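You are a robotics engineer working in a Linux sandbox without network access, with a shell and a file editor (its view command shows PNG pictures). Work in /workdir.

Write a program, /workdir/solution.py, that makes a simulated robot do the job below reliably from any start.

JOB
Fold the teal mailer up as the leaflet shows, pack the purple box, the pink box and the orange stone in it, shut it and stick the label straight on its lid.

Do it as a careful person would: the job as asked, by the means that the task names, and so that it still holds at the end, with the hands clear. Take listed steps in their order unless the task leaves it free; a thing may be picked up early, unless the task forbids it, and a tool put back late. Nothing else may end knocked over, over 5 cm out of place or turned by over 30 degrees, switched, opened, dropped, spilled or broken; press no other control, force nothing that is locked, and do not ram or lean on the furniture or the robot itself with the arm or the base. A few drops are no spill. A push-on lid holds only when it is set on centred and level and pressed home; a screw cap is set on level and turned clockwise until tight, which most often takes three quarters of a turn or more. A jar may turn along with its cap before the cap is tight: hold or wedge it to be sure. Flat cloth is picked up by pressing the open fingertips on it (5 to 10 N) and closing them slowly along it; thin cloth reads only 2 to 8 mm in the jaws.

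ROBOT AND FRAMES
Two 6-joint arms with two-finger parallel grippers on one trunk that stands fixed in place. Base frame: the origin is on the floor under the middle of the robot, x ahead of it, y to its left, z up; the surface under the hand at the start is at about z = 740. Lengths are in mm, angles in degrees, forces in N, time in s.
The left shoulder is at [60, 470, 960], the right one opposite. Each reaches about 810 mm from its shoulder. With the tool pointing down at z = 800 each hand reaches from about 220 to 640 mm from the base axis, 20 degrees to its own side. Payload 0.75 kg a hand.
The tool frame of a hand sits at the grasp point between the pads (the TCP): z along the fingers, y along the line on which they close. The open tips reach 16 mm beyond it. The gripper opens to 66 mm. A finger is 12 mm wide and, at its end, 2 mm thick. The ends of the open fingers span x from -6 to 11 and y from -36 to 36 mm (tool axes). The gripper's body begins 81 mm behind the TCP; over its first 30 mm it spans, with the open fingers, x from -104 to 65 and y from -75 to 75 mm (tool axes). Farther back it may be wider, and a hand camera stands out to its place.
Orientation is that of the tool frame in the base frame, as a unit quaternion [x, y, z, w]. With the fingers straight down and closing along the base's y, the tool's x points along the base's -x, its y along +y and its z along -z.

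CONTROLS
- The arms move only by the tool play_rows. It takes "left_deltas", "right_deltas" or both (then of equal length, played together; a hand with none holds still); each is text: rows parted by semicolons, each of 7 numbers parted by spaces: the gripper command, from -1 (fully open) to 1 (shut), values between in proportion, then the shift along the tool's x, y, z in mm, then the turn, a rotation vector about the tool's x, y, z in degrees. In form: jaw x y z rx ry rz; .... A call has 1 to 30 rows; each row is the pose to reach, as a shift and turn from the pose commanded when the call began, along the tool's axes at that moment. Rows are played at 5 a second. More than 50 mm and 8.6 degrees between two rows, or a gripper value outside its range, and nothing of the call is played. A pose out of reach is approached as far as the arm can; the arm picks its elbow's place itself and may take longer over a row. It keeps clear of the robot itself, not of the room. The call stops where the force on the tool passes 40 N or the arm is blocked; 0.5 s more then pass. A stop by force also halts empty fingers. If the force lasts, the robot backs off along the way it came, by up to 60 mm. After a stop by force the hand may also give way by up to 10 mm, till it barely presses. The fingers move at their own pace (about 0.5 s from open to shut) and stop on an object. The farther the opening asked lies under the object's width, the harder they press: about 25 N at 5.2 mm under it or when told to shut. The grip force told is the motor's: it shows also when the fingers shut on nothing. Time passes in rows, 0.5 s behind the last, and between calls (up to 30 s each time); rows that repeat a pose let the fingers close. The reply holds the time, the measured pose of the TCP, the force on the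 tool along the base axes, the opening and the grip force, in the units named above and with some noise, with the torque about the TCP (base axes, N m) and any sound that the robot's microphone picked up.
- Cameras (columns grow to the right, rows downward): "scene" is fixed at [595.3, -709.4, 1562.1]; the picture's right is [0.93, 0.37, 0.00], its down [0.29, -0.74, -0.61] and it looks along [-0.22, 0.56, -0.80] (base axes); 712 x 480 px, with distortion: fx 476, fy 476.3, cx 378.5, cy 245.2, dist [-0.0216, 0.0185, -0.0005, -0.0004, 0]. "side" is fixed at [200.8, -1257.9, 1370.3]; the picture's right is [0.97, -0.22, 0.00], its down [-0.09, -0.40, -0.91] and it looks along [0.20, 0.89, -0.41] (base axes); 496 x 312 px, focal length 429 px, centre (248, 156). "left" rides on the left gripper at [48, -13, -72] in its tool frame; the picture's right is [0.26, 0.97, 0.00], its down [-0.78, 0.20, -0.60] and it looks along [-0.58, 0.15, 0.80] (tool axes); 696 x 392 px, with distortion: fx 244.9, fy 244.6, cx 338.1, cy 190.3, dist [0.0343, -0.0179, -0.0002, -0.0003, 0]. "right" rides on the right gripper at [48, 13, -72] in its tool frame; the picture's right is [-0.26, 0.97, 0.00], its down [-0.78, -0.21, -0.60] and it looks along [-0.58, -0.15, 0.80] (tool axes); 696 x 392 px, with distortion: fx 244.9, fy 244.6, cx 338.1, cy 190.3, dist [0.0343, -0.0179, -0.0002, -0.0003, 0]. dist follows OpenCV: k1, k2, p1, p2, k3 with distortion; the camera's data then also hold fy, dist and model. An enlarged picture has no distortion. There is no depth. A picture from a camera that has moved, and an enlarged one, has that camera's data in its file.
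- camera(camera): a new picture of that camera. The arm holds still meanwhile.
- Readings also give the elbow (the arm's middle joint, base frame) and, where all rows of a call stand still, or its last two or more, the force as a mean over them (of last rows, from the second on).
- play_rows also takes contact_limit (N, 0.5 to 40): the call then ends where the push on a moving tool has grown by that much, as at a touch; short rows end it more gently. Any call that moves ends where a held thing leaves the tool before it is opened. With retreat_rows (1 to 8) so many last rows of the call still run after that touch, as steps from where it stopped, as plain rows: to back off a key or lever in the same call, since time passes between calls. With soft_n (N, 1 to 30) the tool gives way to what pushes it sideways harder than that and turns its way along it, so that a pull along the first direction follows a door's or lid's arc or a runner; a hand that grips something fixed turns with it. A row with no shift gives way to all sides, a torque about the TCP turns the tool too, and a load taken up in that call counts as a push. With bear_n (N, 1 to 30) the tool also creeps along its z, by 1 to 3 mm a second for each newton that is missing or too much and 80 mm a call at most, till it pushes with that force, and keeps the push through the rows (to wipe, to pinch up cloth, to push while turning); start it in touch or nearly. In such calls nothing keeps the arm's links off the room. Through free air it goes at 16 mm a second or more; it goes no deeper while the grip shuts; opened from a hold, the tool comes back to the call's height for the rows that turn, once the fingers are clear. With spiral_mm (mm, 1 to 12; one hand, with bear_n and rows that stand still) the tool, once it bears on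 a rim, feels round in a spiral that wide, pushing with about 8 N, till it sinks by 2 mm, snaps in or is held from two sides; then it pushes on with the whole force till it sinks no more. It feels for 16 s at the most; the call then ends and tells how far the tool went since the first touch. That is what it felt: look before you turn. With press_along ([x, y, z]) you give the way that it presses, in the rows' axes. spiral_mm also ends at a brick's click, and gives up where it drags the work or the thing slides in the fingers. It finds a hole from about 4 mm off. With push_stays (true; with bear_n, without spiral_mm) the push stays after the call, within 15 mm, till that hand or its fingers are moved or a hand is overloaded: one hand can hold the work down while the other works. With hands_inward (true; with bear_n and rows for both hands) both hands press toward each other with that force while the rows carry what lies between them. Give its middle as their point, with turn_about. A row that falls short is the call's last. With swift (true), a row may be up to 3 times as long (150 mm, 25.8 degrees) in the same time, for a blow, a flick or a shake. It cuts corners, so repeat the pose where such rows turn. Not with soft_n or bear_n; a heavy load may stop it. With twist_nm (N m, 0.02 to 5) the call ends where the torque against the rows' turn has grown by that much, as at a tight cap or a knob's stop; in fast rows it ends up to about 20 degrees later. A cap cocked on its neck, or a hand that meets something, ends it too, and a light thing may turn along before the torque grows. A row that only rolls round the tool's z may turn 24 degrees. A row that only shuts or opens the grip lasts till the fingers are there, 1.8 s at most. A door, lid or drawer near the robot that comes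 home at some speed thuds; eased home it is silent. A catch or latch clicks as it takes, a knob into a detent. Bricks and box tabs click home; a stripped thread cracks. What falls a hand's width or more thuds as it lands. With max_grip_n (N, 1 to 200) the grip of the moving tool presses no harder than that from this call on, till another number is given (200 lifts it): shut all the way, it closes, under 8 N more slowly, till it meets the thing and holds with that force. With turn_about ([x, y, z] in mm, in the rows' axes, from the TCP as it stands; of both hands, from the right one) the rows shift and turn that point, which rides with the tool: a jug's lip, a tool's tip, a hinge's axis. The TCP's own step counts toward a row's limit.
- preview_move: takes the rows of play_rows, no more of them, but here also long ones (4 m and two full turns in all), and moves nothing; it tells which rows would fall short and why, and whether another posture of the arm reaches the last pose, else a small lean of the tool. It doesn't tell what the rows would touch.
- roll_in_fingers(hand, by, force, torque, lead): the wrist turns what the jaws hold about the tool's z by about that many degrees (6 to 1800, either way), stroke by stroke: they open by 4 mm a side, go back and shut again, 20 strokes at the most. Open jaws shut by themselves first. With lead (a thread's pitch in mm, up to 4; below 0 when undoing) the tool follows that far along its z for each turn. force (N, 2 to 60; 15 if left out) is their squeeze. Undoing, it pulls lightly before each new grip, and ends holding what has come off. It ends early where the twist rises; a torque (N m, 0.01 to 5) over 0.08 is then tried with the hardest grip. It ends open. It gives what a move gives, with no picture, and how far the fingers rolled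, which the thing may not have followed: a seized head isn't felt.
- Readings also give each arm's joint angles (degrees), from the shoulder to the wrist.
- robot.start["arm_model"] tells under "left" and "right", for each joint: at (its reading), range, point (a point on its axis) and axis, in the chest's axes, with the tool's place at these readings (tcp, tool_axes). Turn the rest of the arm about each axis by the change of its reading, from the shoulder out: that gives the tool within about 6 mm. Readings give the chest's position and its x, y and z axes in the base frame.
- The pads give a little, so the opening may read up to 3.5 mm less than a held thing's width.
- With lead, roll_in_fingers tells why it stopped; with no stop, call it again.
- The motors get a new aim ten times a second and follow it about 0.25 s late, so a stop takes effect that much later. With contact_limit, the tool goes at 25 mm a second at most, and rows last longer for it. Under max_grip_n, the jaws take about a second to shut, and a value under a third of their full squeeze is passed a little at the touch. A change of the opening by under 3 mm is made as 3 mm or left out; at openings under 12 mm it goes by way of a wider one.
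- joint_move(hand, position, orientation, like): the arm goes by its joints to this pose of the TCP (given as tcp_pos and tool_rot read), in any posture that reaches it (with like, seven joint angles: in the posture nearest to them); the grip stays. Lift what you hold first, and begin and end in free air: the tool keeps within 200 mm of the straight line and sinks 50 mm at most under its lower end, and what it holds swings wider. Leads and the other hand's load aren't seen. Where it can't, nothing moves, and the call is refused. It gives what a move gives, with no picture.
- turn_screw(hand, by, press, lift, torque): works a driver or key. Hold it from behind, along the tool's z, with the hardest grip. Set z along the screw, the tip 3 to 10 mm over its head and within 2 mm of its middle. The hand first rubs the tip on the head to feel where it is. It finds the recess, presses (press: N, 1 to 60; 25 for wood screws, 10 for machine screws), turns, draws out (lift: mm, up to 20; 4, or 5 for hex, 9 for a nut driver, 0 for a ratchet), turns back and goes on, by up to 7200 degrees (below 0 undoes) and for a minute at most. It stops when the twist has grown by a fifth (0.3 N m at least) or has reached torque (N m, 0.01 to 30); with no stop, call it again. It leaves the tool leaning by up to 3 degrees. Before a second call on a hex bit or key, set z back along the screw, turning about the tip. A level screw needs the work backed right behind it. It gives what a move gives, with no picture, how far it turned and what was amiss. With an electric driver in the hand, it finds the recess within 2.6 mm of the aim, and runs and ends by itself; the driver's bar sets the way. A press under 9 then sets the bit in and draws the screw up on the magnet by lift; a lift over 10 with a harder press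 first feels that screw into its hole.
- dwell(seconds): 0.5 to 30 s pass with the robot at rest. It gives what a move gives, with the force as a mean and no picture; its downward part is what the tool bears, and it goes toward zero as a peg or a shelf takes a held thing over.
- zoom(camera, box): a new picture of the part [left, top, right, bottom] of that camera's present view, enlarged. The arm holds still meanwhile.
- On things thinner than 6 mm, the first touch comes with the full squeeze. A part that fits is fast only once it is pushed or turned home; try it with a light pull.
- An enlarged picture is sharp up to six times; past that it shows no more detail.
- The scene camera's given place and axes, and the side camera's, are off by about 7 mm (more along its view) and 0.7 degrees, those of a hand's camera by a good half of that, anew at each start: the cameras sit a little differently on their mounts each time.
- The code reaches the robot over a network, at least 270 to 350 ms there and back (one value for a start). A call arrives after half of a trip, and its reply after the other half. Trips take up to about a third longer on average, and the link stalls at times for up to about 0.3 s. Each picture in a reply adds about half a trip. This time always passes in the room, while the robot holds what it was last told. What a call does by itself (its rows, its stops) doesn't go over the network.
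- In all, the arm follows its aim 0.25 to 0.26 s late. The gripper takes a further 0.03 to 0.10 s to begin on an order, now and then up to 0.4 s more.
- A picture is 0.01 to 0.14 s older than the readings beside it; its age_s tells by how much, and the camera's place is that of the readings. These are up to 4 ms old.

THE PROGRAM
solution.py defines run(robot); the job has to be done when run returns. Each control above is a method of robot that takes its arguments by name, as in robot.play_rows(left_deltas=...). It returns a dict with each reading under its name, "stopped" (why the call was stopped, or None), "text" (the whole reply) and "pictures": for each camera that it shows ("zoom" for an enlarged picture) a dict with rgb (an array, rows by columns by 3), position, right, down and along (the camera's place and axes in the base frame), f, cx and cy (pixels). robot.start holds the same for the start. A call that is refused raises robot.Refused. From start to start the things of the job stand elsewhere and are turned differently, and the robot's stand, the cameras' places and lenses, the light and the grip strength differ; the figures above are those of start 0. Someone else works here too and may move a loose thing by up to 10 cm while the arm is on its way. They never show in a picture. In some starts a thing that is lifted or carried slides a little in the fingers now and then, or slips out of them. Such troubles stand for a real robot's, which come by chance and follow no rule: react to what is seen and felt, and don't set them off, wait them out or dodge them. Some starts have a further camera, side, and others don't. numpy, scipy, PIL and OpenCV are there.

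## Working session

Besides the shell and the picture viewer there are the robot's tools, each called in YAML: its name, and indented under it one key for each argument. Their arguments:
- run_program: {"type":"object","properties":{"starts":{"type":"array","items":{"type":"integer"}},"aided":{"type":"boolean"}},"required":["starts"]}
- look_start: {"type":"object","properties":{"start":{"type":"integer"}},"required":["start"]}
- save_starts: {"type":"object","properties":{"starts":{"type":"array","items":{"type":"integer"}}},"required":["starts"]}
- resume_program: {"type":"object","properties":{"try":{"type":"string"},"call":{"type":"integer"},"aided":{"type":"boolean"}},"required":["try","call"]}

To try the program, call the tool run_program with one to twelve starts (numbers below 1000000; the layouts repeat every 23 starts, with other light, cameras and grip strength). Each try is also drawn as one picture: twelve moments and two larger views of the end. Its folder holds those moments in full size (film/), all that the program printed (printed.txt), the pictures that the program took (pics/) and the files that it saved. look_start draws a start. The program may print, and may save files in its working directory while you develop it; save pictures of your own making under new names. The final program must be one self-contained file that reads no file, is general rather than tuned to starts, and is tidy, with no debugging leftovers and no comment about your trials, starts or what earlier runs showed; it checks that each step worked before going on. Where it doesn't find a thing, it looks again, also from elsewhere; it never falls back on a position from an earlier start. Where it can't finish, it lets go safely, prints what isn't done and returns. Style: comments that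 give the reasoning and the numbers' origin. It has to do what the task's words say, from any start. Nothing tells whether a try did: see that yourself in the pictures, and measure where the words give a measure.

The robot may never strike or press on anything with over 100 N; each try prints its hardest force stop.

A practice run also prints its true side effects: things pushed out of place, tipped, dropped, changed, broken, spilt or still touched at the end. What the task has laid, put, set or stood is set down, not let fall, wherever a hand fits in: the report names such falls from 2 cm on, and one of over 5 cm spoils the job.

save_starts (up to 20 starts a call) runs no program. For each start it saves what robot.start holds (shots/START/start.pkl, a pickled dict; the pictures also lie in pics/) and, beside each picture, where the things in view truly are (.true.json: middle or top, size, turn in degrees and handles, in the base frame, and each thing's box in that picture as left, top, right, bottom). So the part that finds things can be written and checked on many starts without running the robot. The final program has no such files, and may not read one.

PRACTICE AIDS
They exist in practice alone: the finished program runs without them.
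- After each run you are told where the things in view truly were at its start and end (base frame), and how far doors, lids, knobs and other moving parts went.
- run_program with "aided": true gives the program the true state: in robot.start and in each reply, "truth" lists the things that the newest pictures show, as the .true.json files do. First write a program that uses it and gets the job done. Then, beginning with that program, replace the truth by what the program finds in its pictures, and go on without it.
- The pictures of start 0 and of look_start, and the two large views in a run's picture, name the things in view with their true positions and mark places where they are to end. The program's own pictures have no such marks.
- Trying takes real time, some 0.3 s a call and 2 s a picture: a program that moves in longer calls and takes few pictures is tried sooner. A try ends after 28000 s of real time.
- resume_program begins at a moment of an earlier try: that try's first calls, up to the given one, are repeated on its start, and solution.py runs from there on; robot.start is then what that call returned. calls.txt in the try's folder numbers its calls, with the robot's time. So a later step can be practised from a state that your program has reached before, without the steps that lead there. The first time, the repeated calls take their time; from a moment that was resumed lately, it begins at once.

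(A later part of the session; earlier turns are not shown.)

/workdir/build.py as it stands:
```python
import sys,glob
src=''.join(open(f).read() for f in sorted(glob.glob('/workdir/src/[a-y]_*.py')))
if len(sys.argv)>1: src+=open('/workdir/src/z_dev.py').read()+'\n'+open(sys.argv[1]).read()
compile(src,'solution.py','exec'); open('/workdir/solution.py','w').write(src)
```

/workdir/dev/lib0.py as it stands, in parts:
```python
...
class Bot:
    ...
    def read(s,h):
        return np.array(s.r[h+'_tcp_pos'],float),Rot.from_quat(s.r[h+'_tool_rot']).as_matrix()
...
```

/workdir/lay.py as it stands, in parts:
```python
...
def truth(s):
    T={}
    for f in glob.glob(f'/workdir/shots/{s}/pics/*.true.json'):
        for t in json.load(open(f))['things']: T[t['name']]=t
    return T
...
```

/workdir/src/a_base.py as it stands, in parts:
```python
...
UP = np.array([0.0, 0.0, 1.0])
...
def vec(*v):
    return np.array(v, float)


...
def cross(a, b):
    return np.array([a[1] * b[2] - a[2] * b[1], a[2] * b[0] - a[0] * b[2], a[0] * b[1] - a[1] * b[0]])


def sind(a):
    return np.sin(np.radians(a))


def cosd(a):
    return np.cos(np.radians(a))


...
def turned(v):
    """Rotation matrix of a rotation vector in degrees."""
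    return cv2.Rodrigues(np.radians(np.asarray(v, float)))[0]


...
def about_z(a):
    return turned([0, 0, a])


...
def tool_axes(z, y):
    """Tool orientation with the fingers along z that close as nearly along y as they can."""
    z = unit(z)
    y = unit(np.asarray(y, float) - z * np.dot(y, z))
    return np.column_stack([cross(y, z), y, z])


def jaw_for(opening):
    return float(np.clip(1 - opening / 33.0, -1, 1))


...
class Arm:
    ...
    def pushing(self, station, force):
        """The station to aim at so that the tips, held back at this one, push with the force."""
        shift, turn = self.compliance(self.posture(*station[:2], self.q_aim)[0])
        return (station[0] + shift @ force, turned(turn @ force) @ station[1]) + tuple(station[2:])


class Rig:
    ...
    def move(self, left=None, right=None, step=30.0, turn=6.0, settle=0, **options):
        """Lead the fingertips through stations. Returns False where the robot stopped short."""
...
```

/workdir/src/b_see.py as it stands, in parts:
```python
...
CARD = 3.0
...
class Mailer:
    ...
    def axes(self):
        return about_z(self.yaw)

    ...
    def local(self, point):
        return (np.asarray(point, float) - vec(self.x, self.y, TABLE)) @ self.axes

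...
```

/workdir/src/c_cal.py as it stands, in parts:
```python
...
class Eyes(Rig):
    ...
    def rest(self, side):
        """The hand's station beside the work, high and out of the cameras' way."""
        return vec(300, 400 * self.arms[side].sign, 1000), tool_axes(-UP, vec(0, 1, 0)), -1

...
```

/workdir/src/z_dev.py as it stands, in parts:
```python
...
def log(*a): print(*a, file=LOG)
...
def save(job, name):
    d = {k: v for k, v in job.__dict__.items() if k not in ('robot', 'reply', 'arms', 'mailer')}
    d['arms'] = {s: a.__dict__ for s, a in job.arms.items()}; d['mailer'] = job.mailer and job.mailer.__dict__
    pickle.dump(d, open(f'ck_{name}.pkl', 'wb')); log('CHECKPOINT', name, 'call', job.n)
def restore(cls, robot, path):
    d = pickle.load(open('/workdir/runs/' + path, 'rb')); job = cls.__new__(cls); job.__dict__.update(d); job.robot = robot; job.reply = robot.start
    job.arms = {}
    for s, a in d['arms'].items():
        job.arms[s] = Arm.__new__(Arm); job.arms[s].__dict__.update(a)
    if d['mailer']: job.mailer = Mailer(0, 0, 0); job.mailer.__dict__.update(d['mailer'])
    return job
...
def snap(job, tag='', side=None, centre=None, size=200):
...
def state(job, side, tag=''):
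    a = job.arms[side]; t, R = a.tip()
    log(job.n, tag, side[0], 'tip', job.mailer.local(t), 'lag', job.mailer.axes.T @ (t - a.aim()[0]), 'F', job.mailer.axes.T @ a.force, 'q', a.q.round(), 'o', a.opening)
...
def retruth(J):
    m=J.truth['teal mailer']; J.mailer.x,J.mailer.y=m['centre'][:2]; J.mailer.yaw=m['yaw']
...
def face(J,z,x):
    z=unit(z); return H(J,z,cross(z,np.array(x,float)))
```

```bash
cd /workdir && W=600 ./L 3 520
```

```text
/workdir/runs/026_start22
[] 74.6
36 press l tip [-73.5   1.6   6.2] lag [ 6.5  1.6 -2.8] F [-3.3 -1.9  3.2] q [ 48.  38.  98.  36.  28. 111.] o 0.0
36 press r tip [76.8  3.5  6. ] lag [-3.2  3.5 -3. ] F [ 4.  -2.9  3.4] q [ 44.  34. 108.  41.  26.  98.] o 0.0
[] 78.7
37 drag l tip [-74.   36.7   5.4] lag [ 7.1 -3.3 -3.6] F [-4.6 -6.   4.3] q [ 45.  42.  91.  33.  33. 111.] o 0.0
37 drag r tip [74.2 39.4  5.6] lag [-4.7 -0.6 -3.4] F [ 4.  -6.2  5.9] q [ 41.  37. 100.  37.  31. 100.] o 0.0
resync [1.6 5.1 1. ] [ -2.5   2.3 -18.1]
resync [-1.8 -0.9  1.9] [ -3.3  -2.5 -16.2]
41 drag T: [380.0, -21.0, 742.0] -92.0 0 {}
goal 391.4517310113552 -22.041685409207467 -91.68374617399833
[] 87.3
43 press l tip [-82.6  -3.    4.8] lag [-2.6 -3.  -4.2] F [0.7 0.1 4.9] q [ 45.  40.  94.  32.  33. 111.] o 0.0
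43 press r tip [81.7 -2.6  4.8] lag [ 1.7 -2.5 -4.2] F [ 3.  -3.6  5.9] q [ 42.  36. 103.  37.  30. 100.] o 0.0
[] 91.4
44 drag l tip [-72.5 -16.6   4.5] lag [ 1.9 -0.3 -4.5] F [-3.4 -1.7  6.2] q [ 47.  39.  96.  34.  30. 112.] o 0.0
44 drag r tip [77.  33.1  5.3] lag [ 1.4 -6.1 -3.7] F [ 3.6 -7.2  5.4] q [ 39.  40.  95.  34.  35. 102.] o 0.0
resync [ 2.  -0.7 12.4] [ -4.2   3.  -18.2]
resync [-0.1  0.5  0.5] [ -5.7  -6.9 -18.5]
48 drag T: [388.0, -23.0, 742.0] -87.0 0 {}
goal 391.4517310113552 -22.041685409207467 -71.68374617399833
[] 100.0
50 press l tip [-81.6   0.2   5.4] lag [-1.6  0.2 -3.6] F [-5.3 -4.4  7.3] q [ 45.  40.  93.  32.  33. 112.] o 0.0
50 press r tip [81.5 -4.2  4.8] lag [ 1.5 -4.2 -4.2] F [ 3.8 -4.8  7.7] q [ 40.  37. 101.  37.  32. 100.] o 0.0
[] 104.3
51 drag l tip [-99.4   3.6   4.1] lag [21.2 -6.1 -4.9] F [ 6.6  2.5 10. ] q [ 43.  39.  98.  39.  30. 102.] o 0.0
51 drag r tip [48.5  4.4  5.4] lag [ 9.3  3.  -3.6] F [ 4.6 -3.5  4.7] q [ 43.  40.  93.  32.  33. 108.] o 0.0
resync [ 3.2  2.5 18.4] [ -2.3   1.7 -16.4]
resync [0.5 0.4 0.6] [ -5.9  -6.7 -20.1]
55 drag T: [391.0, -5.0, 742.0] -88.0 0 {}
goal 391.4517310113552 17.958314590792533 -90
CHECKPOINT placed call 56
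```

```bash
cd /workdir && cat > src/e_fold.py <<'E'


# ---------------------------------------------------------------- folding

class Edge:
    """A free edge of the flat blank: a point of its crease, the way out to the edge, and how far that is."""

    def __init__(self, name, crease, out, length):
        self.name, self.crease, self.out, self.length = name, vec(*crease, 0), vec(*out, 0), length

    def way(self, angle):
        return self.out * cosd(angle) + UP * sind(angle)

    def at(self, radius, angle):
        """A point of the panel's outer face."""
        return self.crease + UP * CARD / 2 + radius * self.way(angle) + CARD / 2 * self.way(angle - 90)


class Folder(Eyes):
    def go(self, side, stations, **options):
        return self.move(**{side: stations}, **options)

    def pad(self, at, out, lean, slant, roll, opening=66.0):
        """Station with the outer finger's tip at this place of the box, its pad facing against out."""
        swing = turned(out * slant)
        z, y = swing @ (-UP * cosd(lean) - out * sind(lean)), swing @ (out * cosd(lean) - UP * sind(lean))
        R = self.mailer.axes @ tool_axes(z, y * roll)
        low = 5 * abs(sind(slant)) + 2.2 * sind(max(lean, 0))
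        return self.mailer.at(*at) + UP * low - self.mailer.axes @ y * opening / 2, R, jaw_for(opening)

    def hold_down(self, side, x, y, force=10.0):
        arm = self.arms[side]
        R = tool_axes(vec(0, -0.45 * arm.sign, -1), vec(-arm.sign, 0, 0))
        R = R if R[1, 0] * arm.sign < 0 else R @ about_z(180)
        at = lambda z: (self.mailer.at(x, y, z), R, 1)
        self.go(side, [at(90), at(12)])
        self.go(side, [at(5), arm.pushing(at(5), -UP * force)], step=4, free=False)

    def lift_off(self, side, height=90):
        tip, R = self.arms[side].tip()
        self.go(side, [(tip, R), (tip + UP * height, R)], free=False)

    def rake(self, side, edge, slant, roll, push=4.5, down=3.0, top=30):
        arm, length = self.arms[side], edge.length
        pad = lambda r, angle, up=0: self.pad(edge.at(r, angle) + UP * up, edge.out, 4, slant, roll)
        force = lambda angle, n, d=0: self.mailer.axes @ (-n * edge.way(angle) - UP * d)
        self.go(side, [pad(length + 8, 0, 60), pad(length + 8, 0, 7)], settle=1)
        self.go(side, [pad(length + 6, 0), arm.pushing(pad(length + 4, 0), force(0, 0, down)),
                       arm.pushing(pad(length, 0), force(0, 1, down)), arm.pushing(pad(length, 0), force(0, push, down))], step=4, free=False)
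        self.note(side, "in")
        self.go(side, [arm.pushing(pad(length, a), force(a, push * (1 - a / 90))) for a in np.arange(5, top + 1, 5)], step=8, free=False)
        self.note(side, "up")
        self.go(side, [pad(length, top), pad(length + 16, top)], step=10, free=False)

    def sweep(self, side, edge, slant, roll, peak, lean=33):
        arm, length = self.arms[side], edge.length
        pad = lambda r, angle, up=0: self.pad(edge.at(r, angle) + UP * up, edge.out, lean, slant, roll)
        self.go(side, [pad(length + 14, 0, 25), pad(length + 10, 0, 6)], settle=1)
        radius = lambda a: np.interp(a, [0, 30], [length - 5, length - 12])
        arc = [pad(radius(a), a) for a in np.arange(6, peak, 10)] + [pad(radius(peak), peak)]
        self.go(side, [pad(length + 6, 0, 0.5), pad(length - 3, 0, 0.5)], step=4, free=False)
        self.note(side, "under")
        self.go(side, arc + [arm.pushing(arc[-1], self.mailer.axes @ edge.way(peak + 90))], step=10, free=False)
        self.note(side, "peak", True)
        back = 0.55 * peak - 20
        self.go(side, [pad(radius(a), a) for a in np.arange(peak, back, -15)] + [pad(length + 10, back - 10), pad(length + 10, back - 10, 50)], step=15)
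E
cat >> src/z_dev.py <<'E'

def note(J,side,tag,pic=False):
    a=J.arms[side]; t,R=a.tip(); m=J.mailer
    A=min((t+s*R[:,1]*a.opening/2 for s in (1,-1)),key=lambda p:p[2]); o=J.arms['left' if side=='right' else 'right']
    log(J.n,tag,'A',m.local(A),'F',m.axes.T@a.force,'o',a.opening,'other',round(np.linalg.norm(o.force)))
    if pic: snap(J,tag,side)
Folder.note=note
E
cat > x.py <<'E'
def run(robot):
    J=restore(Folder,robot,'026_start22/ck_placed.pkl'); retruth(J)
    log([a.trail.round(2).tolist() for a in J.arms.values()])
    def fold(side,e,slant,roll,peak):
        for k in range(3):
            J.rake(side,e,slant,roll); snap(J,'raked',side); retruth(J)
            if J.truth[e.name]['now']>2: break
        J.sweep(side,e,slant,roll,peak); snap(J,'swept',side); retruth(J)
    J.hold_down('right',40,10); state(J,'right','hold')
    fold('left',Edge('left back ear',(-90,74),(-1,0),49.5),0,1,172)
    J.lift_off('right'); J.move(left=[J.rest('left')],right=[J.rest('right')])
    J.hold_down('left',-55,10); state(J,'left','hold')
    fold('right',Edge('right back ear',(90,74),(1,0),49.5),0,-1,172)
    J.move(right=[J.rest('right')]); save(J,'ears')
    fold('right',Edge('front wall',(50,-52.6),(0,-1),57.4),-15,1,172)
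    J.lift_off('left'); J.move(left=[J.rest('left')],right=[J.rest('right')]); snap(J,'front'); save(J,'front')
E
python3 build.py x.py
```

```text
(no output)
```

resume_program:
  try: "runs/026_start22"
  call: 56
  aided: true

```text
start 22: the program ran to its end; ended at 291 s after 85 calls; force stops 0; side effects: none; picture: runs/027_start22/film.png
truly, at the start (base frame, mm): teal mailer middle [352.0, -22.0, 741.0], turned -92.0 degrees; purple box middle [481.0, 242.0, 748.0], turned -166.0 degrees; teal mailer inside top [356.0, -22.0, 743.0], turned -92.0 degrees; pink box middle [259.0, -388.0, 748.0], turned -93.0 degrees; orange stone middle [404.0, -512.0, 749.0], turned -100.0 degrees; label middle [342.0, -363.0, 815.0], turned -90.0 degrees; label feeder middle [379.0, -364.0, 777.0], turned -90.0 degrees; teal mailer right inner wall middle [347.0, -209.0, 741.0], turned to 0.0 degrees (shut 90.0, open 0.0); teal mailer front wall middle [271.0, -20.0, 741.0], turned to -0.0 degrees (shut 90.0, open 0.0); teal mailer right wall top middle [348.0, -177.0, 741.0], turned to 0.0 degrees (shut 90.0, open 0.0); teal mailer left front ear middle [275.0, 93.0, 741.0], turned to -0.0 degrees (shut 90.0, open 0.0); teal mailer left outer wall middle [355.0, 100.0, 741.0], turned to -0.0 degrees (shut 90.0, open 0.0); teal mailer right outer wall middle [349.0, -145.0, 741.0], turned to -0.0 degrees (shut 90.0, open 0.0); teal mailer left wall top middle [356.0, 133.0, 741.0], turned to 0.0 degrees (shut 90.0, open 0.0); teal mailer right front ear middle [269.0, -133.0, 741.0], turned to -0.0 degrees (shut 90.0, open 0.0); teal mailer back wall middle [434.0, -24.0, 741.0], turned to -0.0 degrees (shut 90.0, open 0.0)
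truly, at the end (base frame, mm): teal mailer middle [408.0, -3.0, 741.0], turned -81.0 degrees; purple box middle [481.0, 242.0, 748.0], turned -166.0 degrees; teal mailer inside top [412.0, -2.0, 743.0], turned -81.0 degrees; pink box middle [259.0, -388.0, 748.0], turned -93.0 degrees; orange stone middle [404.0, -512.0, 749.0], turned -100.0 degrees; label middle [342.0, -363.0, 815.0], turned -90.0 degrees; label feeder middle [379.0, -364.0, 777.0], turned -90.0 degrees; teal mailer left inner wall middle [379.0, 181.0, 742.0], turned to -0.0 degrees (shut 90.0, open 0.0); teal mailer right inner wall middle [438.0, -187.0, 742.0], turned to 0.0 degrees (shut 90.0, open 0.0); teal mailer left wall top middle [384.0, 150.0, 742.0], turned to 0.0 degrees (shut 90.0, open 0.0); teal mailer right front ear middle [347.0, -127.0, 742.0], turned to 0.0 degrees (shut 90.0, open 0.0); teal mailer right wall top middle [433.0, -156.0, 742.0], turned to 0.0 degrees (shut 90.0, open 0.0); teal mailer left outer wall middle [389.0, 118.0, 742.0], turned to 0.0 degrees (shut 90.0, open 0.0); teal mailer right outer wall middle [427.0, -124.0, 742.0], turned to 0.1 degrees (shut 90.0, open 0.0); teal mailer left front ear middle [311.0, 96.0, 742.0], turned to 0.0 degrees (shut 90.0, open 0.0); mailer leaflet middle [670.0, -342.0, 873.0], turned -95.0 degrees
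truly, parts that move: teal mailer right inner wall turns from 90 (shut) to 0 (open) degrees: 0 at the start, 0 to 0 on the way, 0 at the end; teal mailer front wall turns from 90 (shut) to 0 (open) degrees: -0 at the start, -0 to -0 on the way, 0 at the end; teal mailer right wall top turns from 90 (shut) to 0 (open) degrees: 0 at the start, 0 to 0 on the way, 0 at the end; teal mailer left front ear turns from 90 (shut) to 0 (open) degrees: -0 at the start, -0 to -0 on the way, 0 at the end; teal mailer left outer wall turns from 90 (shut) to 0 (open) degrees: -0 at the start, -0 to -0 on the way, 0 at the end; teal mailer right outer wall turns from 90 (shut) to 0 (open) degrees: -0 at the start, -0 to 0.2 on the way, 0.1 at the end; teal mailer left wall top turns from 90 (shut) to 0 (open) degrees: 0 at the start, 0 to 0 on the way, 0 at the end; teal mailer right front ear turns from 90 (shut) to 0 (open) degrees: -0 at the start, -0 to -0 on the way, 0 at the end
```

```bash
cd /workdir && ./L 4 400
```

```text
/workdir/runs/027_start22
[[[-0.14, -0.91, -0.66, -0.39, -0.6, -0.41], [0.11, 0.44, 0.48, 0.42, 0.27, 0.28]], [[-0.16, -0.97, -0.52, -0.3, -0.41, -0.38], [0.2, 0.23, 0.48, 0.45, 0.22, 0.19]]]
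58 hold r tip [39.4  7.6  5.2] lag [-12.8   5.7  21.2] F [ 1.  -2.9 24. ] q [ 45.  44.  86.  28.  36. 112.] o 0.0
61 in A [-142.    73.9   -0.3] F [-16.2  -6.6   9.5] o 66.0 other 28
62 up A [-142.7   74.    10.5] F [-5.6 -0.9 -2.8] o 66.0 other 27
64 raked T: [393.0, -3.0, 741.0] -88.0 0 {}
67 in A [-138.9   73.1   -0.2] F [-9.1 -1.2  9.7] o 66.0 other 28
68 up A [-140.3   71.8    9.9] F [-3.   0.9 -4.1] o 66.0 other 28
70 raked T: [393.0, -3.0, 741.0] -88.0 0 {}
73 in A [-141.1   72.1   -0.2] F [-12.7  -5.7  12.6] o 66.0 other 28
74 up A [-140.3   72.1    9.6] F [-2.9  1.9 -4.5] o 66.0 other 28
76 raked T: [393.0, -3.0, 741.0] -88.0 0 {}
79 under A [-147.4   74.3    1. ] F [-12.8 -13.1  14.4] o 66.0 other 25
80 peak A [-56.3  72.2   3.5] F [1.8 0.6 4.8] o 65.2 other 26
81 peak T: [393.0, -3.0, 741.0] -88.0 0 {}
83 swept T: [393.0, -3.0, 741.0] -88.0 0 {}
87 hold l tip [-56.2   8.2   4.6] lag [11.3  5.6 20.1] F [-0.9 -2.7 23.7] q [ 45.  42.  89.  30.  35. 113.] o 0.0
90 in A [148.8  72.2  -0.4] F [17.2 -7.5 22.2] o 66.0 other 23
91 up A [142.9  72.3   7.7] F [ 4.8  2.2 -3.3] o 66.0 other 27
93 raked T: [395.0, -6.0, 741.0] -88.0 0 {}
96 in A [149.1  72.2   0.1] F [ 20.6 -12.5  21.3] o 66.0 other 24
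97 up A [139.6  71.1   8.3] F [ 3.2  2.7 -3.3] o 66.0 other 26
99 raked T: [396.0, -6.0, 741.0] -88.0 0 {}
102 in A [148.2  71.6   0. ] F [ 17.4 -10.4  21.8] o 66.0 other 23
103 up A [138.7  70.2  11. ] F [ 4.2  0.6 -3.7] o 66.0 other 26
105 raked T: [396.0, -6.0, 741.0] -88.0 0 {}
108 under A [147.3  72.3   1. ] F [ 11.  -11.2  13.8] o 66.0 other 24
109 peak A [56.2 69.4  4.2] F [-0.6  0.9  3.4] o 65.8 other 24
110 peak T: [396.0, -6.0, 741.0] -88.0 0 {}
112 swept T: [396.0, -6.0, 741.0] -88.0 0 {}
CHECKPOINT ears call 113
116 in A [  51.1 -117.8    2.3] F [  7.6 -14.1  15.3] o 66.0 other 24
117 up A [ 59.7 -95.6  20.2] F [-0.1 -0.2 -3.4] o 66.0 other 26
119 raked T: [400.0, -5.0, 741.0] -86.0 0 {}
122 in A [  52.5 -120.3    2.5] F [  8.3 -14.   15. ] o 66.0 other 23
123 up A [ 59.3 -95.5  20.5] F [ 0.1  1.  -4.2] o 66.0 other 25
125 raked T: [404.0, -4.0, 741.0] -83.0 0 {}
128 in A [  52.  -120.4    2.5] F [ 11.1 -17.6  19. ] o 66.0 other 22
129 up A [ 60.2 -96.3  20.5] F [-0.4 -0.2 -3.3] o 66.0 other 25
131 raked T: [408.0, -3.0, 741.0] -81.0 0 {}
134 under A [  49.5 -118.9    4. ] F [ 18.5 -20.5  25.4] o 66.0 other 22
135 peak A [ 53.1 -10.6   6.5] F [-0.1 -0.2  5.9] o 65.8 other 25
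136 peak T: [408.0, -3.0, 741.0] -81.0 0 {}
138 swept T: [408.0, -3.0, 741.0] -81.0 0 {}
141 front T: [408.0, -3.0, 741.0] -81.0 0 {}
CHECKPOINT front call 141
```

```bash
cd /workdir && sed -i 's/^STIFFNESS = .*/STIFFNESS = vec(60, 270, 260, 20, 70, 20)/' src/a_base.py && python3 - <<'E'
s=open('src/e_fold.py').read()
a=s.index('    def rake('); b=s.index('    def sweep(')
s=s[:a]+'''    def rake(self, side, edge, slant, roll, press=6.0, tilt=25.0, start=-2.0):
        arm, length = self.arms[side], edge.length

        def grip(inner, opening, tilt, up=0.0):
            """The inner fingertip on the card, this far inside the edge; the outer one tilted up."""
            at = edge.crease + edge.out * (length - inner) + UP * (CARD + up + 2.2 * sind(max(tilt, 0)))
            return self.pad(at + opening * (edge.out * cosd(tilt) + UP * sind(tilt) * cosd(slant) + cross(edge.out, UP) * sind(tilt) * sind(slant)),
                            edge.out, -tilt, slant, roll, opening)

        down = lambda station: arm.pushing(station, -UP * press)
        self.go(side, [grip(61, 66, start, 60), grip(61, 66, start, 7)], settle=1)
        self.go(side, [grip(61, 66, start), down(grip(61, 66, start))], step=4, free=False)
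        self.note(side, "down")
        self.go(side, [down(grip(55, 54, start))] * 3, free=False)
        self.note(side, "in")
        self.go(side, [down(grip(o, o - 1, t)) for t, o in zip(np.linspace(2, tilt, 8), np.repeat([55, 52, 49], [1, 4, 3]))], free=False)
        self.note(side, "up", True)
        self.go(side, [grip(55, 66, tilt, 4)] * 2 + [grip(55, 66, tilt, 40)], free=False)

'''+s[b:]
s=s.replace("self.go(side, [pad(length + 14, 0, 25), pad(length + 10, 0, 6)], settle=1)","self.go(side, [pad(length + 14, 0, 50), pad(length + 10, 0, 4)], settle=1)")
s=s.replace("[pad(length + 6, 0, 0.5), pad(length - 3, 0, 0.5)]","[pad(length - 3, 0, 4)]").replace("np.arange(6, peak, 10)","np.arange(12, peak, 10)")
open('src/e_fold.py','w').write(s)
s=open('src/z_dev.py').read()
s=s.replace("A=min((t+s*R[:,1]*a.opening/2 for s in (1,-1)),key=lambda p:p[2]);","A,B=sorted((m.local(t+s*R[:,1]*a.opening/2) for s in (1,-1)),key=lambda p:-np.hypot(*p[:2]));").replace("'A',m.local(A),'F'","'A',A,'B',B,'F'").replace("'o',a.opening,'other'","'o',a.opening,J.reply.get(side+'_gripper_force'),'other'")
open('src/z_dev.py','w').write(s)
E
cat > x.py <<'E'
def run(robot):
    J=restore(Folder,robot,'026_start22/ck_placed.pkl'); retruth(J)
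    def fold(side,e,slant,roll,peak=0,**k):
        J.rake(side,e,slant,roll,**k); snap(J,'raked',side); retruth(J)
    fold('left',Edge('left back ear',(-90,74),(-1,0),49.5),-20,1)
    fold('left',Edge('left front ear',(-90,-74),(-1,0),49.5),0,1,press=4)
    fold('left',Edge('left inner wall',(-158.2,0),(-1,0),57),0,1)
    J.move(left=[J.rest('left')])
    fold('right',Edge('right back ear',(90,74),(1,0),49.5),20,-1,press=9)
    fold('right',Edge('right inner wall',(158.2,0),(1,0),57),0,-1,press=4)
    fold('right',Edge('front wall',(40,-52.6),(0,-1),57.4),-10,1)
E
python3 build.py x.py
```

```text
(no output)
```

resume_program:
  try: "runs/026_start22"
  call: 56
  aided: true

```text
start 22: the program ran to its end; ended at 211 s after 49 calls; force stops 0; side effects: none; picture: runs/028_start22/film.png
truly, at the start (base frame, mm): teal mailer middle [352.0, -22.0, 741.0], turned -92.0 degrees; purple box middle [481.0, 242.0, 748.0], turned -166.0 degrees; teal mailer inside top [356.0, -22.0, 743.0], turned -92.0 degrees; pink box middle [259.0, -388.0, 748.0], turned -93.0 degrees; orange stone middle [404.0, -512.0, 749.0], turned -100.0 degrees; label middle [342.0, -363.0, 815.0], turned -90.0 degrees; label feeder middle [379.0, -364.0, 777.0], turned -90.0 degrees; teal mailer right inner wall middle [347.0, -209.0, 741.0], turned to 0.0 degrees (shut 90.0, open 0.0); teal mailer front wall middle [271.0, -20.0, 741.0], turned to -0.0 degrees (shut 90.0, open 0.0); teal mailer right wall top middle [348.0, -177.0, 741.0], turned to 0.0 degrees (shut 90.0, open 0.0); teal mailer left front ear middle [275.0, 93.0, 741.0], turned to -0.0 degrees (shut 90.0, open 0.0); teal mailer left outer wall middle [355.0, 100.0, 741.0], turned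 to -0.0 degrees (shut 90.0, open 0.0); teal mailer right outer wall middle [349.0, -145.0, 741.0], turned to -0.0 degrees (shut 90.0, open 0.0); teal mailer left wall top middle [356.0, 133.0, 741.0], turned to 0.0 degrees (shut 90.0, open 0.0); teal mailer right front ear middle [269.0, -133.0, 741.0], turned to -0.0 degrees (shut 90.0, open 0.0); teal mailer back wall middle [434.0, -24.0, 741.0], turned to -0.0 degrees (shut 90.0, open 0.0)
truly, at the end (base frame, mm): teal mailer middle [403.0, -9.0, 742.0], turned -84.0 degrees; purple box middle [481.0, 242.0, 748.0], turned -166.0 degrees; teal mailer inside top [407.0, -8.0, 743.0], turned -84.0 degrees; pink box middle [259.0, -388.0, 748.0], turned -93.0 degrees; orange stone middle [404.0, -512.0, 749.0], turned -100.0 degrees; label middle [342.0, -363.0, 815.0], turned -90.0 degrees; teal mailer front wall middle [323.0, -17.0, 742.0], turned to 0.0 degrees (shut 90.0, open 0.0); teal mailer right front ear middle [336.0, -129.0, 742.0], turned to 0.1 degrees (shut 90.0, open 0.0); teal mailer right outer wall middle [416.0, -131.0, 742.0], turned to 0.1 degrees (shut 90.0, open 0.0); teal mailer right wall top middle [420.0, -163.0, 742.0], turned to -0.3 degrees (shut 90.0, open 0.0); teal mailer left front ear middle [312.0, 95.0, 742.0], turned to 0.7 degrees (shut 90.0, open 0.0); teal mailer right inner wall middle [423.0, -194.0, 744.0], turned to 6.0 degrees (shut 90.0, open 0.0); teal mailer back wall middle [485.0, 0.0, 742.0], turned to -0.0 degrees (shut 90.0, open 0.0); teal mailer right back ear middle [495.0, -113.0, 742.0], turned to 1.6 degrees (shut 90.0, open 0.0); teal mailer left outer wall middle [391.0, 113.0, 742.0], turned to 0.1 degrees (shut 90.0, open 0.0); teal mailer left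 wall top middle [387.0, 145.0, 742.0], turned to -0.2 degrees (shut 90.0, open 0.0)
truly, parts that move: teal mailer right inner wall turns from 90 (shut) to 0 (open) degrees: 0 at the start, 0 to 23.7 on the way, 6 at the end; teal mailer front wall turns from 90 (shut) to 0 (open) degrees: -0 at the start, -0 to -0 on the way, 0 at the end; teal mailer right wall top turns from 90 (shut) to 0 (open) degrees: 0 at the start, -0.3 to 2.9 on the way, -0.3 at the end; teal mailer left front ear turns from 90 (shut) to 0 (open) degrees: -0 at the start, -0 to 0.7 on the way, 0.7 at the end; teal mailer left outer wall turns from 90 (shut) to 0 (open) degrees: -0 at the start, -0 to 0.1 on the way, 0.1 at the end; teal mailer right outer wall turns from 90 (shut) to 0 (open) degrees: -0 at the start, -0.1 to 0.1 on the way, 0.1 at the end; teal mailer left wall top turns from 90 (shut) to 0 (open) degrees: 0 at the start, -0.2 to 0.5 on the way, -0.2 at the end; teal mailer right front ear turns from 90 (shut) to 0 (open) degrees: -0 at the start, -0 to 0.1 on the way, 0.1 at the end
```

```bash
cd /workdir && ./L 4 400
```

```text
/workdir/runs/028_start22
59 down A [-142.5   75.1    2.6] B [-77.   74.6   5.4] F [ 2.3  1.7 15.8] o 65.6 0.1 other 3
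60 in A [-139.1   74.2    2.6] B [-81.6  74.4   5.2] F [-0.3 -0.7 18.3] o 57.6 9.3 other 3
61 up A [-134.5   68.    25. ] B [-88.8  74.8   5.4] F [-5.9 -2.5 16.5] o 50.2 5.5 other 3
62 up T: [400.0, -10.0, 742.0] -84.0 0 {'Lback ear': 28}
64 raked T: [399.0, -12.0, 742.0] -83.0 0 {'Lback ear': 8}
67 down A [-143.   -73.5    0.4] B [-77.9 -73.4   2.9] F [-2.  -0.6 18.9] o 65.2 0.1 other 1
68 in A [-138.9  -73.8    0.3] B [-80.5 -73.7   2.8] F [-2.9 -1.5 17.6] o 58.4 11.3 other 1
69 up A [-132.1  -73.8   23.6] B [-88.8 -73.5   3.9] F [-1.7  0.7 10.2] o 47.6 0.1 other 1
70 up T: [401.0, -14.0, 742.0] -83.0 0 {'Lback ear': 8}
72 raked T: [401.0, -15.0, 742.0] -83.0 0 {'Lback ear': 8}
75 down A [-222.     0.2    0.2] B [-156.8    0.3    2.5] F [-3.  -1.5 17.6] o 65.2 0.0 other 1
76 in A [-217.2    0.6    0.5] B [-159.1    0.7    2.6] F [-3.9 -1.8 19.1] o 58.2 11.0 other 1
77 up A [-211.2   -0.    25.7] B [-162.8    0.2    3.5] F [-4.2 -2.1 16.7] o 53.2 14.0 other 2
78 up T: [401.0, -15.0, 742.0] -83.0 0 {'Linner': 26, 'Lback ear': 8}
80 raked T: [400.0, -14.0, 742.0] -83.0 0 {'Linner': 7, 'Lback ear': 8}
84 down A [142.5  72.6   2.5] B [76.7 72.2  5.3] F [ 2.1 -3.  19.3] o 65.8 0.0 other 2
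85 in A [139.5  72.6   2.3] B [82.2 73.2  5. ] F [ 3.  -4.7 22.9] o 57.4 11.1 other 2
86 up A [132.4  65.4  23.5] B [90.1 72.9  5.9] F [ 4.4 -3.3 19.1] o 46.4 0.1 other 2
87 up T: [405.0, -9.0, 742.0] -85.0 0 {'Rback ear': 2}
89 raked T: [405.0, -7.0, 742.0] -85.0 0 {'Rback ear': 2}
92 down A [221.1   1.6  -0.2] B [155.8   1.1   2.2] F [ 0.3  1.2 14.3] o 65.4 0.1 other 1
93 in A [217.5   1.4   0.2] B [159.3   1.1   2.2] F [ 0.8  0.2 15.4] o 58.2 11.0 other 1
94 up A [209.7   1.1  26.1] B [162.3   1.4   4.8] F [ 2.2 -2.7 13.7] o 52.0 10.8 other 1
95 up T: [405.0, -7.0, 742.0] -85.0 0 {'Rinner': 24, 'Rwall top': 3, 'Rback ear': 2}
97 raked T: [403.0, -9.0, 742.0] -85.0 0 {'Rinner': 6, 'Rback ear': 2}
100 down A [  38.7 -114.2    1.9] B [ 38.9 -48.7   4.5] F [-2.1 -0.1 16. ] o 65.6 0.0 other 1
101 in A [  39.4 -111.2    1.6] B [ 38.9 -55.2   3.9] F [-0.5 -0.6 15.2] o 56.0 7.3 other 1
102 up A [  43.2 -102.7   24.3] B [ 39.5 -59.8   5.4] F [ 2.3 -3.5 13.3] o 47.0 0.0 other 1
103 up T: [403.0, -8.0, 742.0] -84.0 0 {'Rinner': 6, 'Rback ear': 2}
105 raked T: [403.0, -9.0, 742.0] -84.0 0 {'Rinner': 6, 'Rback ear': 2}
```

```bash
cd /workdir && python3 - <<'E'
s=open('src/e_fold.py').read()
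a=s.index('        down = lambda station: arm.pushing(station, -UP * press)'); b=s.index('    def sweep(')
s=s[:a]+'''        down = lambda station: arm.pushing(station, -UP * press)
        self.go(side, [grip(62, 66, start, 60), grip(62, 66, start, 6)], settle=1)
        self.go(side, [grip(62, 66, start), down(grip(62, 66, start))], step=3, free=False)
        self.note(side, "down")
        shut = min(54, length + 1)
        self.go(side, [down(grip(61, 60, start))] + [down(grip(shut + 4, shut, start))] * 3, free=False)
        self.note(side, "in")
        self.go(side, [down(grip(o + 3, o, t)) for t, o in zip((0, 2, 5, 9, 13, 17, 21, tilt), shut - np.repeat([3, 6], [5, 3]))], free=False)
        self.note(side, "up", True)
        self.go(side, [grip(55, 66, tilt, 4)] * 2 + [grip(55, 66, tilt, 40)], free=False)

'''+s[b:]
s=s.replace("press=6.0, tilt=25.0, start=-2.0","press=0.5, tilt=25.0, start=-1.7")
open('src/e_fold.py','w').write(s)
E
sed -i 's/,press=[49]//' x.py; python3 build.py x.py
```

```text
(no output)
```

resume_program:
  try: "runs/026_start22"
  call: 56
  aided: true

```text
start 22: the program ran to its end; ended at 195 s after 49 calls; force stops 0; side effects: none; picture: runs/029_start22/film.png
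truly, at the start (base frame, mm): teal mailer middle [352.0, -22.0, 741.0], turned -92.0 degrees; purple box middle [481.0, 242.0, 748.0], turned -166.0 degrees; teal mailer inside top [356.0, -22.0, 743.0], turned -92.0 degrees; pink box middle [259.0, -388.0, 748.0], turned -93.0 degrees; orange stone middle [404.0, -512.0, 749.0], turned -100.0 degrees; label middle [342.0, -363.0, 815.0], turned -90.0 degrees; label feeder middle [379.0, -364.0, 777.0], turned -90.0 degrees; teal mailer right inner wall middle [347.0, -209.0, 741.0], turned to 0.0 degrees (shut 90.0, open 0.0); teal mailer front wall middle [271.0, -20.0, 741.0], turned to -0.0 degrees (shut 90.0, open 0.0); teal mailer right wall top middle [348.0, -177.0, 741.0], turned to 0.0 degrees (shut 90.0, open 0.0); teal mailer left front ear middle [275.0, 93.0, 741.0], turned to -0.0 degrees (shut 90.0, open 0.0); teal mailer left outer wall middle [355.0, 100.0, 741.0], turned to -0.0 degrees (shut 90.0, open 0.0); teal mailer right outer wall middle [349.0, -145.0, 741.0], turned to -0.0 degrees (shut 90.0, open 0.0); teal mailer left wall top middle [356.0, 133.0, 741.0], turned to 0.0 degrees (shut 90.0, open 0.0); teal mailer right front ear middle [269.0, -133.0, 741.0], turned to -0.0 degrees (shut 90.0, open 0.0); teal mailer back wall middle [434.0, -24.0, 741.0], turned to -0.0 degrees (shut 90.0, open 0.0)
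truly, at the end (base frame, mm): teal mailer middle [397.0, -13.0, 742.0], turned -89.0 degrees; purple box middle [481.0, 242.0, 748.0], turned -166.0 degrees; teal mailer inside top [401.0, -13.0, 743.0], turned -89.0 degrees; pink box middle [259.0, -388.0, 748.0], turned -93.0 degrees; orange stone middle [404.0, -512.0, 749.0], turned -100.0 degrees; label middle [342.0, -363.0, 815.0], turned -90.0 degrees; teal mailer front wall middle [316.0, -15.0, 742.0], turned to 0.0 degrees (shut 90.0, open 0.0); teal mailer right front ear middle [319.0, -127.0, 742.0], turned to 0.1 degrees (shut 90.0, open 0.0); teal mailer right outer wall middle [399.0, -135.0, 742.0], turned to 0.0 degrees (shut 90.0, open 0.0); teal mailer right wall top middle [400.0, -168.0, 742.0], turned to -0.1 degrees (shut 90.0, open 0.0); teal mailer left front ear middle [314.0, 98.0, 742.0], turned to 0.4 degrees (shut 90.0, open 0.0); teal mailer right inner wall middle [401.0, -199.0, 744.0], turned to 5.3 degrees (shut 90.0, open 0.0); teal mailer back wall middle [478.0, -11.0, 742.0], turned to -0.0 degrees (shut 90.0, open 0.0); teal mailer right back ear middle [479.0, -124.0, 742.0], turned to 1.2 degrees (shut 90.0, open 0.0); teal mailer left outer wall middle [394.0, 110.0, 742.0], turned to 0.0 degrees (shut 90.0, open 0.0); teal mailer left wall top middle [394.0, 142.0, 742.0], turned to -0.1 degrees (shut 90.0, open 0.0)
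truly, parts that move: teal mailer right inner wall turns from 90 (shut) to 0 (open) degrees: 0 at the start, 0 to 21.5 on the way, 5.3 at the end; teal mailer front wall turns from 90 (shut) to 0 (open) degrees: -0 at the start, -0 to 0.1 on the way, 0 at the end; teal mailer right wall top turns from 90 (shut) to 0 (open) degrees: 0 at the start, -0.1 to 5.3 on the way, -0.1 at the end; teal mailer left front ear turns from 90 (shut) to 0 (open) degrees: -0 at the start, -0 to 0.4 on the way, 0.4 at the end; teal mailer left outer wall turns from 90 (shut) to 0 (open) degrees: -0 at the start, -0 to -0 on the way, 0 at the end; teal mailer right outer wall turns from 90 (shut) to 0 (open) degrees: -0 at the start, -0.1 to 0.1 on the way, 0 at the end; teal mailer left wall top turns from 90 (shut) to 0 (open) degrees: 0 at the start, -0.1 to 0.1 on the way, -0.1 at the end; teal mailer right front ear turns from 90 (shut) to 0 (open) degrees: -0 at the start, -0 to 0.1 on the way, 0.1 at the end
```

```bash
cd /workdir && ./L 4 400
```

```text
/workdir/runs/029_start22
59 down A [-142.2   75.7    3.5] B [-76.6  74.9   5.2] F [-6.5 -6.3 11.8] o 65.6 0.1 other 4
60 in A [-134.1   77.     3.8] B [-82.1  76.6   5.7] F [6.  3.7 4.7] o 52.0 4.1 other 3
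61 up A [-129.2   67.5   23.1] B [-88.8  73.8   5.8] F [-4.5 -2.9  8.1] o 44.4 0.0 other 3
62 up T: [394.0, -9.0, 742.0] -88.0 0 {}
64 raked T: [393.0, -10.0, 742.0] -88.0 0 {}
67 down A [-142.9  -73.6    1.6] B [-77.8 -73.6   3.4] F [-7.7 -4.6 12.2] o 65.2 0.1 other 2
68 in A [-135.4  -73.7    1.1] B [-83.3 -73.6   2.9] F [3.4 1.9 4.6] o 52.2 3.6 other 2
69 up A [-129.7  -73.9   22.2] B [-90.1 -73.8   3.9] F [-1.8 -1.8  7.9] o 43.6 0.1 other 2
70 up T: [394.0, -13.0, 742.0] -88.0 0 {}
72 raked T: [394.0, -16.0, 742.0] -89.0 0 {}
75 down A [-218.5    0.8    1.1] B [-153.3    0.8    3.2] F [-5.8 -5.9 10.2] o 65.2 0.0 other 2
76 in A [-215.     0.6    1.9] B [-157.6    0.6    3.1] F [-6.  -5.7 10.6] o 57.4 8.8 other 1
77 up A [-206.9    0.4   23.9] B [-163.7    0.7    3.8] F [-3.7 -1.9  6.9] o 47.6 0.0 other 2
78 up T: [395.0, -19.0, 741.0] -89.0 0 {}
80 raked T: [393.0, -19.0, 742.0] -89.0 0 {}
84 down A [139.7  73.9   3.4] B [74.  72.7  5.4] F [ 2.7 -2.7  6.4] o 65.8 0.0 other 2
85 in A [134.   74.6   3.5] B [82.  73.9  5.4] F [-5.7  4.8  3. ] o 52.0 3.8 other 3
86 up A [127.4  66.1  23.3] B [87.6 71.9  6.1] F [ 2.8 -2.1  6.8] o 43.8 0.0 other 2
87 up T: [395.0, -14.0, 742.0] -89.0 0 {'Rback ear': 1}
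89 raked T: [395.0, -12.0, 742.0] -89.0 0 {'Rback ear': 1}
92 down A [218.5   1.7   1.2] B [152.9   1.8   3.3] F [ 3.  -2.7  6.9] o 65.6 0.1 other 2
93 in A [215.    1.5   1.7] B [158.2   1.8   3. ] F [ 5.2 -6.1  9. ] o 56.8 7.1 other 2
94 up A [208.1   1.1  27.2] B [161.6   1.4   5.6] F [ 2.3 -3.4  8.6] o 51.2 8.7 other 2
95 up T: [395.0, -10.0, 742.0] -89.0 0 {'Rinner': 22, 'Rwall top': 5, 'Rback ear': 1}
97 raked T: [394.0, -11.0, 742.0] -89.0 0 {'Rinner': 5, 'Rback ear': 1}
100 down A [  39.1 -113.3    2.5] B [ 39.4 -47.4   4.7] F [ 3.4 -1.8  8.5] o 66.0 0.0 other 2
101 in A [  38.5 -108.3    2.9] B [ 38.4 -52.7   4.8] F [ 4.8 -3.9  7.3] o 55.6 4.5 other 2
102 up A [  42.9 -100.3   25.2] B [ 39.1 -56.4   5.6] F [ 2.2 -2.3  6.3] o 48.2 0.1 other 2
103 up T: [397.0, -11.0, 742.0] -89.0 0 {'Rinner': 5, 'Rback ear': 1}
105 raked T: [397.0, -13.0, 742.0] -89.0 0 {'Rinner': 5, 'Rback ear': 1}
```

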